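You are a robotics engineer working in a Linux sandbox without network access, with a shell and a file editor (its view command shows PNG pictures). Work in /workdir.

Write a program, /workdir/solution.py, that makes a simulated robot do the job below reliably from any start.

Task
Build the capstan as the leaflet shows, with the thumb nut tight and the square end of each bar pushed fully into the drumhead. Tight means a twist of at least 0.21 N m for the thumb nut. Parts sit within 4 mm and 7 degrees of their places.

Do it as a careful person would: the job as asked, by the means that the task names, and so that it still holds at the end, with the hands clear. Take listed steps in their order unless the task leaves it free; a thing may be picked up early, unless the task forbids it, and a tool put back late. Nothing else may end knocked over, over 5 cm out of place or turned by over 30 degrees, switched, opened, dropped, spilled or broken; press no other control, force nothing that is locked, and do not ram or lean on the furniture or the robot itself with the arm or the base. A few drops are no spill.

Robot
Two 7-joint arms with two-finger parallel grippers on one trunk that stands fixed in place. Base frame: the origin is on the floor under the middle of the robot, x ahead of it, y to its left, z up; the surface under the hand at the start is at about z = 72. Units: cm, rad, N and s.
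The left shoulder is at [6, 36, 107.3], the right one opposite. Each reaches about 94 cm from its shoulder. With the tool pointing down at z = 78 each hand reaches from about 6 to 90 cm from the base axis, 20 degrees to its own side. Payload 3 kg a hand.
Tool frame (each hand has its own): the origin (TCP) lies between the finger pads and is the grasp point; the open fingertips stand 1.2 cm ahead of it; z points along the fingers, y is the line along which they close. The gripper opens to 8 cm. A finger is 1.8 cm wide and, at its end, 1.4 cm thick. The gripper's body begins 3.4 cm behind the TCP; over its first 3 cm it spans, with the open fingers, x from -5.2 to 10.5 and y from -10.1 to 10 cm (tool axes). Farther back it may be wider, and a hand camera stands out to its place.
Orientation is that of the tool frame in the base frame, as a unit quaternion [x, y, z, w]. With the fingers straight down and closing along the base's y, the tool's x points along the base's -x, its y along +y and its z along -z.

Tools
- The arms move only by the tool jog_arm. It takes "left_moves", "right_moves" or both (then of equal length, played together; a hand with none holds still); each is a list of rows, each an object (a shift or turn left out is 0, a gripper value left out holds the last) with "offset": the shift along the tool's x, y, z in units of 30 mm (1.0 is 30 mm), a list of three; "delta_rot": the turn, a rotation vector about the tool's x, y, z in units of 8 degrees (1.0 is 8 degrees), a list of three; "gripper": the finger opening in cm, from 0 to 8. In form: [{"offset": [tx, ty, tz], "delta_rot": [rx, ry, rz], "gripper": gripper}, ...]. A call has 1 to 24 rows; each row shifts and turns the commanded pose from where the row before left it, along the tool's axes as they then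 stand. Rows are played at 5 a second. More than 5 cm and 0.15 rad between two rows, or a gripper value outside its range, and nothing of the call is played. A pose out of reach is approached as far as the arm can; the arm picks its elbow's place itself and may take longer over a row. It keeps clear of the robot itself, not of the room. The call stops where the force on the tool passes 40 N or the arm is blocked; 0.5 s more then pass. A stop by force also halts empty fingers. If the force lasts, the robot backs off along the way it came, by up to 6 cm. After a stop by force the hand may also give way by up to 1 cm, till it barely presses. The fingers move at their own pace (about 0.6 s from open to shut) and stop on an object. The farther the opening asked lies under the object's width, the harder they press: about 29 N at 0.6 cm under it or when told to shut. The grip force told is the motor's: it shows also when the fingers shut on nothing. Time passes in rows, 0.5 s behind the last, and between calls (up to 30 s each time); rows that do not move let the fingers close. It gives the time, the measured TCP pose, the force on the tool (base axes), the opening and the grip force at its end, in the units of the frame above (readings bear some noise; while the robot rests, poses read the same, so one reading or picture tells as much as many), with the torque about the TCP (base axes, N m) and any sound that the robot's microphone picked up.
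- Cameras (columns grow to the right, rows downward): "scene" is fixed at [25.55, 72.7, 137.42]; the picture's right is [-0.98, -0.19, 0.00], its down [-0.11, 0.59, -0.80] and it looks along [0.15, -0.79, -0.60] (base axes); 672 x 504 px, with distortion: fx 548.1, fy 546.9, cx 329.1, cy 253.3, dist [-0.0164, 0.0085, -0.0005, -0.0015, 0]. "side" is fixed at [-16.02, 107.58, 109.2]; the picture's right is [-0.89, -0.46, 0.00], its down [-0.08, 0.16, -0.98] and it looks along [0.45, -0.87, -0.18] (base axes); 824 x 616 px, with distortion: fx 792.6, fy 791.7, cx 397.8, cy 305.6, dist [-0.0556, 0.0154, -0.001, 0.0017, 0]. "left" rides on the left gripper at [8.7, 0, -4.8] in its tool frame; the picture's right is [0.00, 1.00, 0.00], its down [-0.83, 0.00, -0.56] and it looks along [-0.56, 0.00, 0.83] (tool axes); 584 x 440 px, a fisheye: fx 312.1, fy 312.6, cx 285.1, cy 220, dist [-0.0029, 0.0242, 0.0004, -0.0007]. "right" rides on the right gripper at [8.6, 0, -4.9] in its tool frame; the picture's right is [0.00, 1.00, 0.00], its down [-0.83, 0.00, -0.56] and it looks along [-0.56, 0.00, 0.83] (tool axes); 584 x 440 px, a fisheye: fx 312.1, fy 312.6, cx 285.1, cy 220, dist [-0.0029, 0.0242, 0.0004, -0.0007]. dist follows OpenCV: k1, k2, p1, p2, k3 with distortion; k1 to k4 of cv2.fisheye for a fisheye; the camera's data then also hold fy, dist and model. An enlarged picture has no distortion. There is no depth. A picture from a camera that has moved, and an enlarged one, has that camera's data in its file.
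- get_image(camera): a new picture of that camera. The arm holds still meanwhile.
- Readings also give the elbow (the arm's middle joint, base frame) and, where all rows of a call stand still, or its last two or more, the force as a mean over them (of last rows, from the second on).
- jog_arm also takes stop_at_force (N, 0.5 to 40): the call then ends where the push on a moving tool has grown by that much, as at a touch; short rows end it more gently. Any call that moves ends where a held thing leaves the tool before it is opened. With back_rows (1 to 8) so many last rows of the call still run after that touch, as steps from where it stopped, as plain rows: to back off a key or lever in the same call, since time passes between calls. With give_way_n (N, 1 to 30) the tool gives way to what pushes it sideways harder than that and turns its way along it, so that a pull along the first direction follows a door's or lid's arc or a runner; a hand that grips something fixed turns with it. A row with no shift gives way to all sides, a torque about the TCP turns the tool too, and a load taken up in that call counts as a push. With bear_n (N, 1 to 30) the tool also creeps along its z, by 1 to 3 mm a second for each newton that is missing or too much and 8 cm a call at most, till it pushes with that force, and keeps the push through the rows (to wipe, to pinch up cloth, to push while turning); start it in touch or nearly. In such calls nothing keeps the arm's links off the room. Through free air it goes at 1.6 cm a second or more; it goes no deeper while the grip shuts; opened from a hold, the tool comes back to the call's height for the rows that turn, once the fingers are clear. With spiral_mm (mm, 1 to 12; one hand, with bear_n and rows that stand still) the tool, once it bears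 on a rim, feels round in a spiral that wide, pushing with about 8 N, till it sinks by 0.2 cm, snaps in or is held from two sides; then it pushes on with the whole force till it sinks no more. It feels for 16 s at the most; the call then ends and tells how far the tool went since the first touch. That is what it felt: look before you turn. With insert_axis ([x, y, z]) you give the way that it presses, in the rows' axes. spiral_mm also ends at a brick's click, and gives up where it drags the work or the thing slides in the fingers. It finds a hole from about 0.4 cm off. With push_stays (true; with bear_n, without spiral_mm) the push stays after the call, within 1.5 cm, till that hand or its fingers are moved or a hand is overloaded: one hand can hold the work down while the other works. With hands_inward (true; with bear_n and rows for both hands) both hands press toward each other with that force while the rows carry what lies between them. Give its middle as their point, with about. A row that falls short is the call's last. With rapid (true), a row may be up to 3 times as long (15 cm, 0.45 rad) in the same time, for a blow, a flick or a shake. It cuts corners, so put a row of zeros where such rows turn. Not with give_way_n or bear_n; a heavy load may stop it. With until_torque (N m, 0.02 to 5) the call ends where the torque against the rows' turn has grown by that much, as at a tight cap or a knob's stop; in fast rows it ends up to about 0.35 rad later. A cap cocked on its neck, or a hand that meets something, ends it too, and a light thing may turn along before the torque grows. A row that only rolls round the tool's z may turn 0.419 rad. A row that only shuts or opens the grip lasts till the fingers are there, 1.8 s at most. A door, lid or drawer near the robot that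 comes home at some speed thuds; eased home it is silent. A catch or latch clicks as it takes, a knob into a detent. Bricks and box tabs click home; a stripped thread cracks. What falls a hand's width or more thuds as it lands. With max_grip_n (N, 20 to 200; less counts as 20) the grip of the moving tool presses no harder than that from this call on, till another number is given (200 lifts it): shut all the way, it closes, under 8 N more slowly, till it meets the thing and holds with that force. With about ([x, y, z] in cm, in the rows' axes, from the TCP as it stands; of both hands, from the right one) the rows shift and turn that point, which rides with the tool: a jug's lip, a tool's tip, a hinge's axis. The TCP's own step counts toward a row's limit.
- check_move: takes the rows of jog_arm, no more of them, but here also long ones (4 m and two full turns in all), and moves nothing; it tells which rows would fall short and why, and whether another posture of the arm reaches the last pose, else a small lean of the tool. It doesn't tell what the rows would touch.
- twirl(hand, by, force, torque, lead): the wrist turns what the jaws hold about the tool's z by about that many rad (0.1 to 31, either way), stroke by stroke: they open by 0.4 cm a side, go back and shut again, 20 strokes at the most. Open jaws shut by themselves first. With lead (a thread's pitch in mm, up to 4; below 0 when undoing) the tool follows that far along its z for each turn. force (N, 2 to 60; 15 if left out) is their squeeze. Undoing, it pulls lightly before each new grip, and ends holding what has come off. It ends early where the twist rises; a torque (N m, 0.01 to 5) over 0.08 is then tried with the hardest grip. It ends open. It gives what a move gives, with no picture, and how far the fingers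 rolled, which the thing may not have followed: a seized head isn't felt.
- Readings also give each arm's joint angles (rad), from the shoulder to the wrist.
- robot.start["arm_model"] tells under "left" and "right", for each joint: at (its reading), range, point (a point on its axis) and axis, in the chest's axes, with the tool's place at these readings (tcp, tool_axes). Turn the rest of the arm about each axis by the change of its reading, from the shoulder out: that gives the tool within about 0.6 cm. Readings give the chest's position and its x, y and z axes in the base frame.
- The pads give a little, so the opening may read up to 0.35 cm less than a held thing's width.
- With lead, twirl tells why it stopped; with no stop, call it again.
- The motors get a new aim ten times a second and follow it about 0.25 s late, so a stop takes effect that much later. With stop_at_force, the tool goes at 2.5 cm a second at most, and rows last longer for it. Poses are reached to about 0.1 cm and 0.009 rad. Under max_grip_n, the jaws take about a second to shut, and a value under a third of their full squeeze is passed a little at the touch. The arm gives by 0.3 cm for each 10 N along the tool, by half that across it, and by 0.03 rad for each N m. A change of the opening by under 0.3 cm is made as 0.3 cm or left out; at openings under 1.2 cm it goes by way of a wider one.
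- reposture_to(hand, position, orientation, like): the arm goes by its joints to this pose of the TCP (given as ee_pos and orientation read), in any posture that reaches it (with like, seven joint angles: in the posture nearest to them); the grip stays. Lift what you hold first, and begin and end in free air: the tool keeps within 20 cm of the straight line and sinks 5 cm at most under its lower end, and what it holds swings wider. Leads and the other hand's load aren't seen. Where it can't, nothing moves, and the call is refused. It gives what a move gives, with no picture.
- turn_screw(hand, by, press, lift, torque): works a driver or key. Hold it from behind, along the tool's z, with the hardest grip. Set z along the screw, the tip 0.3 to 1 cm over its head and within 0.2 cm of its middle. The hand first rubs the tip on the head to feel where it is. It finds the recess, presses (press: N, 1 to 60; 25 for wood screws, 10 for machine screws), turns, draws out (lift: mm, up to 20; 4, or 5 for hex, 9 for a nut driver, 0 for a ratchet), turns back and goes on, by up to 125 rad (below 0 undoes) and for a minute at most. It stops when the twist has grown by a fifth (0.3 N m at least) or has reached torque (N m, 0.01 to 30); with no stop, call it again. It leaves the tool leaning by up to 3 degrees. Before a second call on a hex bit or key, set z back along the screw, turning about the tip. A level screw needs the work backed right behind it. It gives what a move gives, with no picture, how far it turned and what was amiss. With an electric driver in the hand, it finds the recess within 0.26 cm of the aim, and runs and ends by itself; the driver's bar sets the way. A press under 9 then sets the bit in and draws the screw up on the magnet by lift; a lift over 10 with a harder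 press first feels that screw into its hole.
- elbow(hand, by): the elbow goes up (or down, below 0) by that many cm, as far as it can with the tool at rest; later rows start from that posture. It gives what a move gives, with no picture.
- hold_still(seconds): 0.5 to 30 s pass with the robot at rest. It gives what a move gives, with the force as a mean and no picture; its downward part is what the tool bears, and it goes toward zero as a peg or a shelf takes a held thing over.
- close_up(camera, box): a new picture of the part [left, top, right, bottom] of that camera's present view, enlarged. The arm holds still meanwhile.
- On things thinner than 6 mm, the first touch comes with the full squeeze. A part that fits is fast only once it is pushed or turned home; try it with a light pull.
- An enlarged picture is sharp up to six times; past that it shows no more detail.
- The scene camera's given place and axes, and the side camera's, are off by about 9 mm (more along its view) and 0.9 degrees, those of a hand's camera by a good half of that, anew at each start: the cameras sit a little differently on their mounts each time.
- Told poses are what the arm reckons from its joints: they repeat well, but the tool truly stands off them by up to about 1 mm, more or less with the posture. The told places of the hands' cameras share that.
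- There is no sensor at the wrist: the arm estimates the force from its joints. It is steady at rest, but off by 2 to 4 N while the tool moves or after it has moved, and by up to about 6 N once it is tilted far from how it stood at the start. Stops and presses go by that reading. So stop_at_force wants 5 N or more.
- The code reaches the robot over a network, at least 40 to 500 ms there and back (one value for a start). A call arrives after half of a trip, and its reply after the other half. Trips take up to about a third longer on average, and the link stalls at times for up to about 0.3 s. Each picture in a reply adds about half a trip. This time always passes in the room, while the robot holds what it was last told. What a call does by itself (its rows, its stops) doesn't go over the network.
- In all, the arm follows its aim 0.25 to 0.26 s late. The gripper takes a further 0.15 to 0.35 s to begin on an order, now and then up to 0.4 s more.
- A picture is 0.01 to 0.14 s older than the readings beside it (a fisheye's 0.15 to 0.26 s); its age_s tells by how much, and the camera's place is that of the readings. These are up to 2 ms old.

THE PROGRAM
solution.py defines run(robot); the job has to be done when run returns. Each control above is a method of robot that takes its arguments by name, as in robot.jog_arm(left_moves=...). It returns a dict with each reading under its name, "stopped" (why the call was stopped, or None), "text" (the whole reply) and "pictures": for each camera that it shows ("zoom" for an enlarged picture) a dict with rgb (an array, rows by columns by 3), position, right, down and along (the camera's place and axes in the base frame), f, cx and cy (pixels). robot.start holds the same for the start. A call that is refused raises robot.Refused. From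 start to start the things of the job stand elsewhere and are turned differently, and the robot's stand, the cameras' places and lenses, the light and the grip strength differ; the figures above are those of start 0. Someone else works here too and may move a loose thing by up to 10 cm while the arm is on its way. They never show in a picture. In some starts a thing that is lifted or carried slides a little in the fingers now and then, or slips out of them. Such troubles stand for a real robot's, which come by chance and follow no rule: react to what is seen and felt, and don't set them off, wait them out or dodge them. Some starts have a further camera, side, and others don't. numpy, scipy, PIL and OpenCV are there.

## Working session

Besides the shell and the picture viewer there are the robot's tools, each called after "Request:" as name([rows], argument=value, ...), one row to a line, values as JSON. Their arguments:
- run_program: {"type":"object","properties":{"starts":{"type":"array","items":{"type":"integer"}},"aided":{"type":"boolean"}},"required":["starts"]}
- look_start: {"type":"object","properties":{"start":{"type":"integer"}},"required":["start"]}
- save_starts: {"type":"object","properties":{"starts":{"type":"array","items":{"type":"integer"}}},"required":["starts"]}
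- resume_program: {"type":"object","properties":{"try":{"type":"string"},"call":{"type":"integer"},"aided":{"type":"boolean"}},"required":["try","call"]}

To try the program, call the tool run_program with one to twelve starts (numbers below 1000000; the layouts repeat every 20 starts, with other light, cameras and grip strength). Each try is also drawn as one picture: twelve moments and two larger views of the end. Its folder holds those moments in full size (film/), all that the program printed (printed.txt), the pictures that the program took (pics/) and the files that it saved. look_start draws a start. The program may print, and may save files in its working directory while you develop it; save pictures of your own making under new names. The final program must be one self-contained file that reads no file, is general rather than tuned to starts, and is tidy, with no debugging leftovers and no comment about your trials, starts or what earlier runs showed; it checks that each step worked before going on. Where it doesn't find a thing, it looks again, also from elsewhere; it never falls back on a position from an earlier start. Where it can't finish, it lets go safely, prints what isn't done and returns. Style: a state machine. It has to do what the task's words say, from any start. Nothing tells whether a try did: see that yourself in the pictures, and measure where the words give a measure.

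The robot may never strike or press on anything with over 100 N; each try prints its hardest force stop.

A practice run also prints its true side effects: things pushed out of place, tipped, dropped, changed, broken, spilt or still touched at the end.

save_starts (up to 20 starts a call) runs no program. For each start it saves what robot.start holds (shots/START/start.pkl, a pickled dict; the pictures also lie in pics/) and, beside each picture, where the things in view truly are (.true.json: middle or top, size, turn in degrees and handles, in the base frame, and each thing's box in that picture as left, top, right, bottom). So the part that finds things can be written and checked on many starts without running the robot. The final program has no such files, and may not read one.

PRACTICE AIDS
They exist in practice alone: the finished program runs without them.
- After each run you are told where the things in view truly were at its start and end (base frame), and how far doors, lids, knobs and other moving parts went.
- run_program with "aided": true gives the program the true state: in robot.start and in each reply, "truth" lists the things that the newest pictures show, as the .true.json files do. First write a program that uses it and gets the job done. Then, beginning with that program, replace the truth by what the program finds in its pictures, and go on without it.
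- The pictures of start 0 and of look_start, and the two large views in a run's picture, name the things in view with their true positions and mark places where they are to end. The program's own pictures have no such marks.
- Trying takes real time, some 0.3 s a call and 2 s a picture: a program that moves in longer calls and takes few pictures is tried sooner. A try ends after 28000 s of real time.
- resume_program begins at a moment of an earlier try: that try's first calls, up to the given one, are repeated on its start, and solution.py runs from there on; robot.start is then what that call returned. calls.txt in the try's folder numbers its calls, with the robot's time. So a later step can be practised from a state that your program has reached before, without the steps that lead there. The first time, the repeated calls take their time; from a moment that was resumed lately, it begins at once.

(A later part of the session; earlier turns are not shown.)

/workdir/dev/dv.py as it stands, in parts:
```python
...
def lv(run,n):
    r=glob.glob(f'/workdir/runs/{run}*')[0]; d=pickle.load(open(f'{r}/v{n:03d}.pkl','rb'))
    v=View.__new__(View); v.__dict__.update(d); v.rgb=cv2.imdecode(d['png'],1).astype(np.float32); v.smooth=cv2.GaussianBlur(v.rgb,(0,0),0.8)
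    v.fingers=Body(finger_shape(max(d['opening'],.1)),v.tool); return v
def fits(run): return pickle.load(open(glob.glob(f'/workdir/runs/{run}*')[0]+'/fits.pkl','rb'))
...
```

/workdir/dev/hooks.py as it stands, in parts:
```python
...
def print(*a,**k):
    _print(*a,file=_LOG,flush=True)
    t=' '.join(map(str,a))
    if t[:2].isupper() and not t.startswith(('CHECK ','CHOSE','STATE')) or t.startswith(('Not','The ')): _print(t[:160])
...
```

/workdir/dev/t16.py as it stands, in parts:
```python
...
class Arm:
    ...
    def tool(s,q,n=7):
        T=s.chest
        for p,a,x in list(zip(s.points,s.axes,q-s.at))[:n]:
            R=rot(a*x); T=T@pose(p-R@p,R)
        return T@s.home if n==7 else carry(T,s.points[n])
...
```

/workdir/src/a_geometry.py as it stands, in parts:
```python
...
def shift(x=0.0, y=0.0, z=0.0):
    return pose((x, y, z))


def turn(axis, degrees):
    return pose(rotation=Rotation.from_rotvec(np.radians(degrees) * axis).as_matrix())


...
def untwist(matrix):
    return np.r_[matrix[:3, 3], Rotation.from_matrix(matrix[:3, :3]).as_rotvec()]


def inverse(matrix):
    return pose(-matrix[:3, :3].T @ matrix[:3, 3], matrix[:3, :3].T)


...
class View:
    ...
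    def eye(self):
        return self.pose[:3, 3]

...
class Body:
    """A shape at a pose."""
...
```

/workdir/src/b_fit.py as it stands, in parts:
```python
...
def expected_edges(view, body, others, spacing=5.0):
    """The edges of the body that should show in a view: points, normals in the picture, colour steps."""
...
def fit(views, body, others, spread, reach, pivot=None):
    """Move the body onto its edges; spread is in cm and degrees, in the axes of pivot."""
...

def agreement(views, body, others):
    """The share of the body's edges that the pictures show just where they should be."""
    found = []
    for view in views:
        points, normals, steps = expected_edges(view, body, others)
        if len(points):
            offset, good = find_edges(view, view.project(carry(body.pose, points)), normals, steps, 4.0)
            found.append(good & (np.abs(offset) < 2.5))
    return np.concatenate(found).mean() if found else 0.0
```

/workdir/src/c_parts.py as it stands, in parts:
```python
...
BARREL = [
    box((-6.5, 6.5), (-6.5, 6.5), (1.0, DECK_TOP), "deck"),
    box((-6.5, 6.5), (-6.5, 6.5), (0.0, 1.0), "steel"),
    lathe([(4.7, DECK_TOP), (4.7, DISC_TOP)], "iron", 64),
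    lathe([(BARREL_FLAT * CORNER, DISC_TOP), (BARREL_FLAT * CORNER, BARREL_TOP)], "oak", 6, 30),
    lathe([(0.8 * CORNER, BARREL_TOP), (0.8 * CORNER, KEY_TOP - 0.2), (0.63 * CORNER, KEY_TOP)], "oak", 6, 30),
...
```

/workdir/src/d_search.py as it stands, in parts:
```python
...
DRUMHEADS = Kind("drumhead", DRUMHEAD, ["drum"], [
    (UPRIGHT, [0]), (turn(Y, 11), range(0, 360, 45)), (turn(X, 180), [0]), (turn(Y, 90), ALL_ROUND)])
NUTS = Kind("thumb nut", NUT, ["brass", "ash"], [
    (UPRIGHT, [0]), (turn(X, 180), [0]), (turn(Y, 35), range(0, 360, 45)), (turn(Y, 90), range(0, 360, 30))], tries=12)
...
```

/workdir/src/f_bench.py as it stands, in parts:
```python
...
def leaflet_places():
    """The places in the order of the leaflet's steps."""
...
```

Request:
resume_program(try="026_start19", call=235, aided=true)

```text
start 19: the program ran to its end; ended at 585 s after 48 calls; force stops 0; side effects: capstan nut is still touched; picture: runs/028_start19/film.png
truly, at the start (base frame, cm): capstan whelp middle [75.5, 18.5, 75.8], turned -90.0 degrees; capstan whelp middle [75.5, 24.0, 75.8], turned -90.0 degrees; capstan whelp middle [69.5, 18.5, 75.8], turned -90.0 degrees; capstan whelp middle [69.5, 24.0, 75.8], turned -90.0 degrees; capstan whelp middle [63.5, 18.5, 75.8], turned -90.0 degrees; capstan whelp middle [63.5, 24.0, 75.8], turned -90.0 degrees; drumhead middle [48.5, -0.6, 74.4], turned -150.0 degrees; capstan bar middle [76.5, -24.0, 74.1], turned -90.0 degrees; capstan bar middle [72.3, -24.0, 74.1], turned -90.0 degrees; capstan bar middle [68.1, -24.0, 74.1], turned -90.0 degrees; capstan bar middle [63.9, -24.0, 74.1], turned -90.0 degrees; capstan bar middle [59.7, -24.0, 74.1], turned -90.0 degrees; capstan bar middle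 [55.5, -24.0, 74.1], turned -90.0 degrees; thumb nut middle [47.9, 21.9, 72.9], turned 153.0 degrees; capstan barrel middle [69.0, 0.0, 78.7], turned -90.0 degrees; capstan board middle [66.0, 0.0, 72.9], turned -90.0 degrees
truly, at the end (base frame, cm): capstan whelp middle [66.5, -1.3, 77.4], turned -150.0 degrees; capstan whelp middle [69.0, 3.0, 77.4], turned 89.0 degrees; capstan whelp middle [69.0, -2.8, 77.4], turned -91.0 degrees; capstan whelp middle [66.5, 1.6, 77.4], turned 149.0 degrees; capstan whelp middle [71.5, -1.4, 77.4], turned -31.0 degrees; capstan whelp middle [71.5, 1.5, 77.4], turned 29.0 degrees; drumhead middle [69.0, 0.1, 82.1], turned 146.0 degrees; capstan bar middle [76.5, -24.0, 74.1], turned -90.0 degrees; capstan bar middle [72.3, -24.0, 74.1], turned -90.0 degrees; capstan bar middle [68.1, -24.0, 74.1], turned -90.0 degrees; capstan bar middle [63.9, -24.0, 74.1], turned -90.0 degrees; capstan bar middle [59.7, -24.0, 74.1], turned -90.0 degrees; capstan bar middle [55.5, -24.0, 74.1], turned -90.0 degrees; thumb nut middle [69.0, 0.1, 84.7], turned 170.0 degrees; capstan barrel middle [69.0, 0.1, 78.7], turned -91.0 degrees; capstan board middle [66.0, 0.0, 72.9], turned -90.0 degrees
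PROBE [('umhead', 147.0, [68.8, 0.3, 82.1]), ('mb nut', 139.0, [68.8, 0.3, 84.7]), ('barrel', -90.0, [68.8, 0.3, 78.7])]
PROBE [('umhead', 146.0, [68.9, 0.2, 82.1]), ('mb nut', 139.0, [68.9, 0.2, 84.7]), ('barrel', -90.0, [68.9, 0.2, 78.7])] 2.66 [ 0.   -0.2   0.02] 40.6
PROBE -149.3 2.66 0.29 [146.0, 137.0, -90.0]
PROBE -152.2 2.67 0.4 [146.0, 136.0, -90.0]
PROBE -155.0 2.69 0.46 [146.0, 135.0, -90.0]
PROBE -158.1 2.7 0.42 [146.0, 135.0, -90.0]
PROBE -161.4 2.72 0.37 [146.0, 134.0, -91.0]
PROBE -164.5 2.74 0.3 [146.0, 134.0, -91.0]
PROBE -167.5 2.74 0.24 [146.0, 134.0, -91.0]
PROBE -170.7 2.72 0.14 [146.0, 134.0, -91.0]
PROBE -173.7 2.7 0.13 [146.0, 134.0, -91.0]
PROBE -176.9 2.69 0.1 [146.0, 134.0, -91.0]
PROBE -174.6 2.69 -0.31 [146.0, 136.0, -91.0]
PROBE -171.7 2.69 -0.25 [146.0, 139.0, -91.0]
PROBE -168.3 2.69 -0.22 [146.0, 142.0, -91.0]
PROBE -165.3 2.69 -0.09 [146.0, 146.0, -91.0]
PROBE -162.3 2.69 -0.12 [146.0, 149.0, -91.0]
PROBE -159.1 2.69 0.06 [146.0, 152.0, -91.0]
PROBE -156.0 2.69 -0.1 [146.0, 155.0, -91.0]
PROBE -152.9 2.67 0.04 [146.0, 158.0, -91.0]
PROBE -149.9 2.67 0.03 [146.0, 161.0, -91.0]
PROBE -147.2 2.67 -0.03 [146.0, 164.0, -91.0]
PROBE -144.1 2.67 0.0 [146.0, 167.0, -91.0]
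PROBE -140.8 2.67 -0.02 [146.0, 170.0, -91.0]
```

```bash
cd /workdir; python3 - <<'E'
p='src/b_fit.py'; s=open(p).read()
s=s.replace('''def agreement(views, body, others):''','''def refit(views, body, others, spread, jumps, pivot=None):
    """Like fit, for a body that may also have made one of the jumps, given in the axes of pivot."""
    start = body.pose
    pivot = start if pivot is None else pivot
    results = []
    for jump in (np.eye(4), *jumps):
        body.pose = pivot @ jump @ inverse(pivot) @ start
        share = fit(views, body, others, spread, 0.4, pivot)
        results.append((share - (0.04 if results else 0.0), share, body.pose))
    _, share, body.pose = max(results, key=lambda result: result[0])
    return share


def agreement(views, body, others):''')
open(p,'w').write(s)
E
cat > dev/t30.py <<'E'
exec(open('/workdir/dev/dv.py').read())
import re
rng=np.random.default_rng(0)
SLIDES=[shift(x,0,z)@turn(Y,a) for x,z,a in ((0.6,0,0),(-0.6,0,0),(0,0.5,0),(0,1.0,0),(0,0,9),(0,0,-9),(0,0,18),(0,0,-18),(1.2,0,0),(-1.2,0,0))]
for run in ('026_start13','026_start19'):
    F=fits(run); L=open(f'/workdir/runs/{run}/printed.txt').read().split('\n')
    ids=[int(re.search(r'fit#(\d+)',L[i-1])[1]) for i,l in enumerate(L) if l.startswith('hold seen')]
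    for i in ids[::2]+ids[7:8]:
        name,vs,p0,p1,r=F[i]; v=lv(run,vs[0]); shape=globals()[name]
        if name=='NUT': p1=p1@shift(z=0.2)
        bar=next(f[3] for f in F[i:] if f[0]=='BARREL')
        oth=[v.fingers,Body(BARREL,bar)]
        b=Body(shape,p1); r0=fit([v],b,oth,(0.15,0.04,0.15,0.5,2,0.7),0.4,pivot=v.tool); ref=b.pose
        out=[]
        for x,z,a in ((0,0,0),(0.3,0,0),(0,-0.3,0),(0,0,5),(0,-0.6,0),(0.8,0,0),(0,0,-12),(-0.4,-0.4,8),(0,0,22)):
            b=Body(shape,v.tool@shift(x,0,z)@turn(Y,a)@inverse(v.tool)@ref)
            sh=refit([v],b,oth,(0.25,0.04,0.25,0.5,4,0.7),SLIDES,pivot=v.tool)
            d=untwist(inverse(ref)@b.pose); out.append(f'{sh:.2f}/{np.linalg.norm(d[:3]):.2f}/{np.degrees(np.linalg.norm(d[3:])):.1f}')
        print(run[-2:],name[:5],vs,round(r0,2),' '.join(out))
E
python3 dev/t30.py
```

```text
13 WHELP [18] 0.74 0.71/0.03/0.6 0.72/0.05/1.0 0.72/0.02/0.5 0.74/0.01/0.2 0.74/0.03/0.6 0.74/0.04/0.8 0.75/0.03/0.7 0.71/0.31/5.7 0.72/0.01/0.2
13 WHELP [30] 0.7 0.70/0.01/0.0 0.70/0.05/1.8 0.70/0.09/0.6 0.71/0.06/1.5 0.69/0.02/0.0 0.71/0.04/1.3 0.70/0.05/1.3 0.60/0.48/7.5 0.70/0.08/1.3
13 WHELP [42] 0.64 0.63/0.03/0.6 0.59/0.06/1.3 0.62/0.02/0.5 0.60/0.04/1.0 0.63/0.03/0.7 0.62/0.04/0.9 0.60/0.04/0.9 0.55/0.90/9.4 0.61/0.01/0.1
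13 DRUMH [54] 0.63 0.63/0.00/0.0 0.63/0.00/0.0 0.63/0.00/0.0 0.63/0.00/0.0 0.63/0.00/0.0 0.63/0.00/0.0 0.63/0.00/0.0 0.63/0.00/0.0 0.63/0.00/0.0
13 BAR [66] 0.38 0.41/0.06/0.5 0.38/0.28/0.2 0.46/0.28/1.8 0.44/0.35/2.5 0.43/0.33/2.0 0.39/0.22/0.1 0.41/0.21/1.8 0.36/1.12/7.6 0.42/0.20/1.6
13 BAR [76] 0.47 0.47/0.00/0.0 0.46/0.25/1.1 0.46/0.02/0.2 0.46/0.09/0.9 0.48/0.00/0.1 0.46/0.24/1.2 0.48/0.02/0.1 0.24/0.38/8.9 0.45/0.08/0.7
13 BAR [88] 0.6 0.61/0.04/0.2 0.60/0.31/0.4 0.57/0.25/1.6 0.61/0.67/4.2 0.61/0.04/0.3 0.56/1.92/2.6 0.60/0.05/0.4 0.52/1.04/6.8 0.63/0.07/0.5
13 BAR [100] 0.69 0.76/0.10/0.3 0.79/0.18/0.2 0.80/0.17/0.4 0.74/0.23/1.6 0.76/0.10/0.3 0.79/0.18/0.2 0.76/0.15/1.2 0.64/0.59/1.9 0.70/0.09/0.8
13 NUT [60] 0.51 0.53/0.00/0.1 0.53/0.00/0.1 0.53/0.00/0.0 0.51/0.00/0.1 0.52/0.00/0.1 0.53/0.01/0.1 0.52/0.00/0.1 0.46/0.16/1.4 0.53/0.00/0.1
19 WHELP [20] 0.89 0.86/0.04/1.1 0.82/0.07/2.0 0.86/0.16/2.9 0.85/0.06/1.6 0.84/0.14/0.3 0.86/0.02/0.6 0.85/0.05/1.5 0.69/0.25/5.8 0.81/0.17/1.6
19 WHELP [32] 0.84 0.83/0.04/1.1 0.83/0.08/2.1 0.79/0.19/0.8 0.82/0.06/1.7 0.83/0.04/1.2 0.87/0.04/1.3 0.82/0.06/1.6 0.64/0.55/5.1 0.84/0.01/0.4
19 WHELP [44] 0.75 0.69/0.03/1.0 0.71/0.06/1.7 0.71/0.11/2.9 0.72/0.05/1.4 0.70/0.69/0.8 0.74/0.02/0.5 0.71/0.04/1.3 0.77/0.87/3.9 0.73/0.02/0.5
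19 DRUMH [56] 0.68 0.68/0.00/0.0 0.68/0.00/0.0 0.68/0.00/0.0 0.68/0.00/0.0 0.67/0.00/0.0 0.68/0.00/0.0 0.68/0.00/0.0 0.68/0.00/0.0 0.68/0.00/0.0
19 BAR [68] 0.69 0.70/0.00/0.1 0.62/0.25/1.2 0.70/0.01/0.1 0.70/0.01/0.1 0.68/0.01/0.1 0.60/0.32/1.5 0.70/0.01/0.0 0.43/0.32/7.8 0.56/0.06/0.6
19 NUT [62] 0.4 0.45/0.19/2.8 0.45/0.21/2.7 0.45/0.20/2.8 0.45/0.19/2.7 0.46/0.39/3.8 0.45/0.20/2.7 0.41/0.11/1.4 0.39/0.29/3.0 0.39/0.03/0.5
```

```bash
cd /workdir; cat > dev/t31.py <<'E'
exec(open('/workdir/dev/dv.py').read())
import re
for run in ('026_start13',):
    F=fits(run); L=open(f'/workdir/runs/{run}/printed.txt').read().split('\n')
    P=leaflet_places(); done=set()
    for i,l in enumerate(L):
        if l.startswith('CHECK'):
            nm=re.match(r'CHECK (\D+ \d|drumhead|thumb nut) ',l)[1]; done.add(nm)
            k=int(re.search(r'fit#(\d+)',L[i-1])[1]); v=lv(run,F[k][1][0]); B=F[k-1][3]
            kind=next(p.kind for p in P if p.name==nm); out=[]
            nxt=[p for p in P if p.kind is kind or (nm=='drumhead' and p.kind is NUTS) or (p.kind is DRUMHEADS and len(done)==6)]
            for p in nxt:
                oth=[v.fingers,Body(BARREL,B)]+[Body(q.kind.shape,B@q.where) for q in P if q.name in done and q is not p]
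                b=Body(p.kind.shape,B@p.where); n=len(expected_edges(v,b,oth)[0])
                sh=fit([v],b,oth,(0.15,0.15,0.15,2,2,2),0.4)
                out.append(f"{'#' if p.name in done else '.'}{sh:.2f}({n})")
            print(nm,' '.join(out))
E
python3 dev/t31.py
```

```text
whelp 1 #0.74(67) .0.00(67) .0.00(38) .0.00(0) .0.00(38) .0.00(68)
whelp 3 #1.00(31) .0.00(53) #0.81(57) .0.00(52) .0.00(31) .0.00(0)
whelp 5 #0.63(29) .0.00(0) #0.90(30) .0.00(56) #0.59(55) .0.00(55)
whelp 6 #0.96(52) .0.00(23) #0.00(0) .0.00(22) #0.96(54) #0.72(57)
whelp 4 #0.00(0) .0.00(27) #0.88(67) #0.61(68) #0.97(66) #1.00(28)
whelp 2 #0.89(56) #0.75(55) #0.96(56) #1.00(20) #0.00(0) #0.96(22) .0.03(513)
drumhead #0.69(516) .0.00(150)
thumb nut #0.49(152)
bar 3 .0.00(2) .0.00(77) #0.87(111) .0.00(66) .0.00(8) .0.00(0)
bar 5 .0.00(4) .0.00(0) #0.00(0) .0.00(68) #0.61(109) .0.00(76)
bar 2 .0.00(68) #0.82(107) #1.00(77) .0.00(11) #0.00(0) .0.00(4)
bar 4 .0.00(0) #0.00(1) #0.97(71) #0.63(108) #0.99(73) .0.00(12)
bar 6 .0.00(67) #0.00(5) #0.00(0) #0.00(0) #0.88(78) #0.78(105)
bar 1 #0.83(106) #0.98(68) #0.00(3) #0.00(0) #0.00(0) #0.84(68)
```

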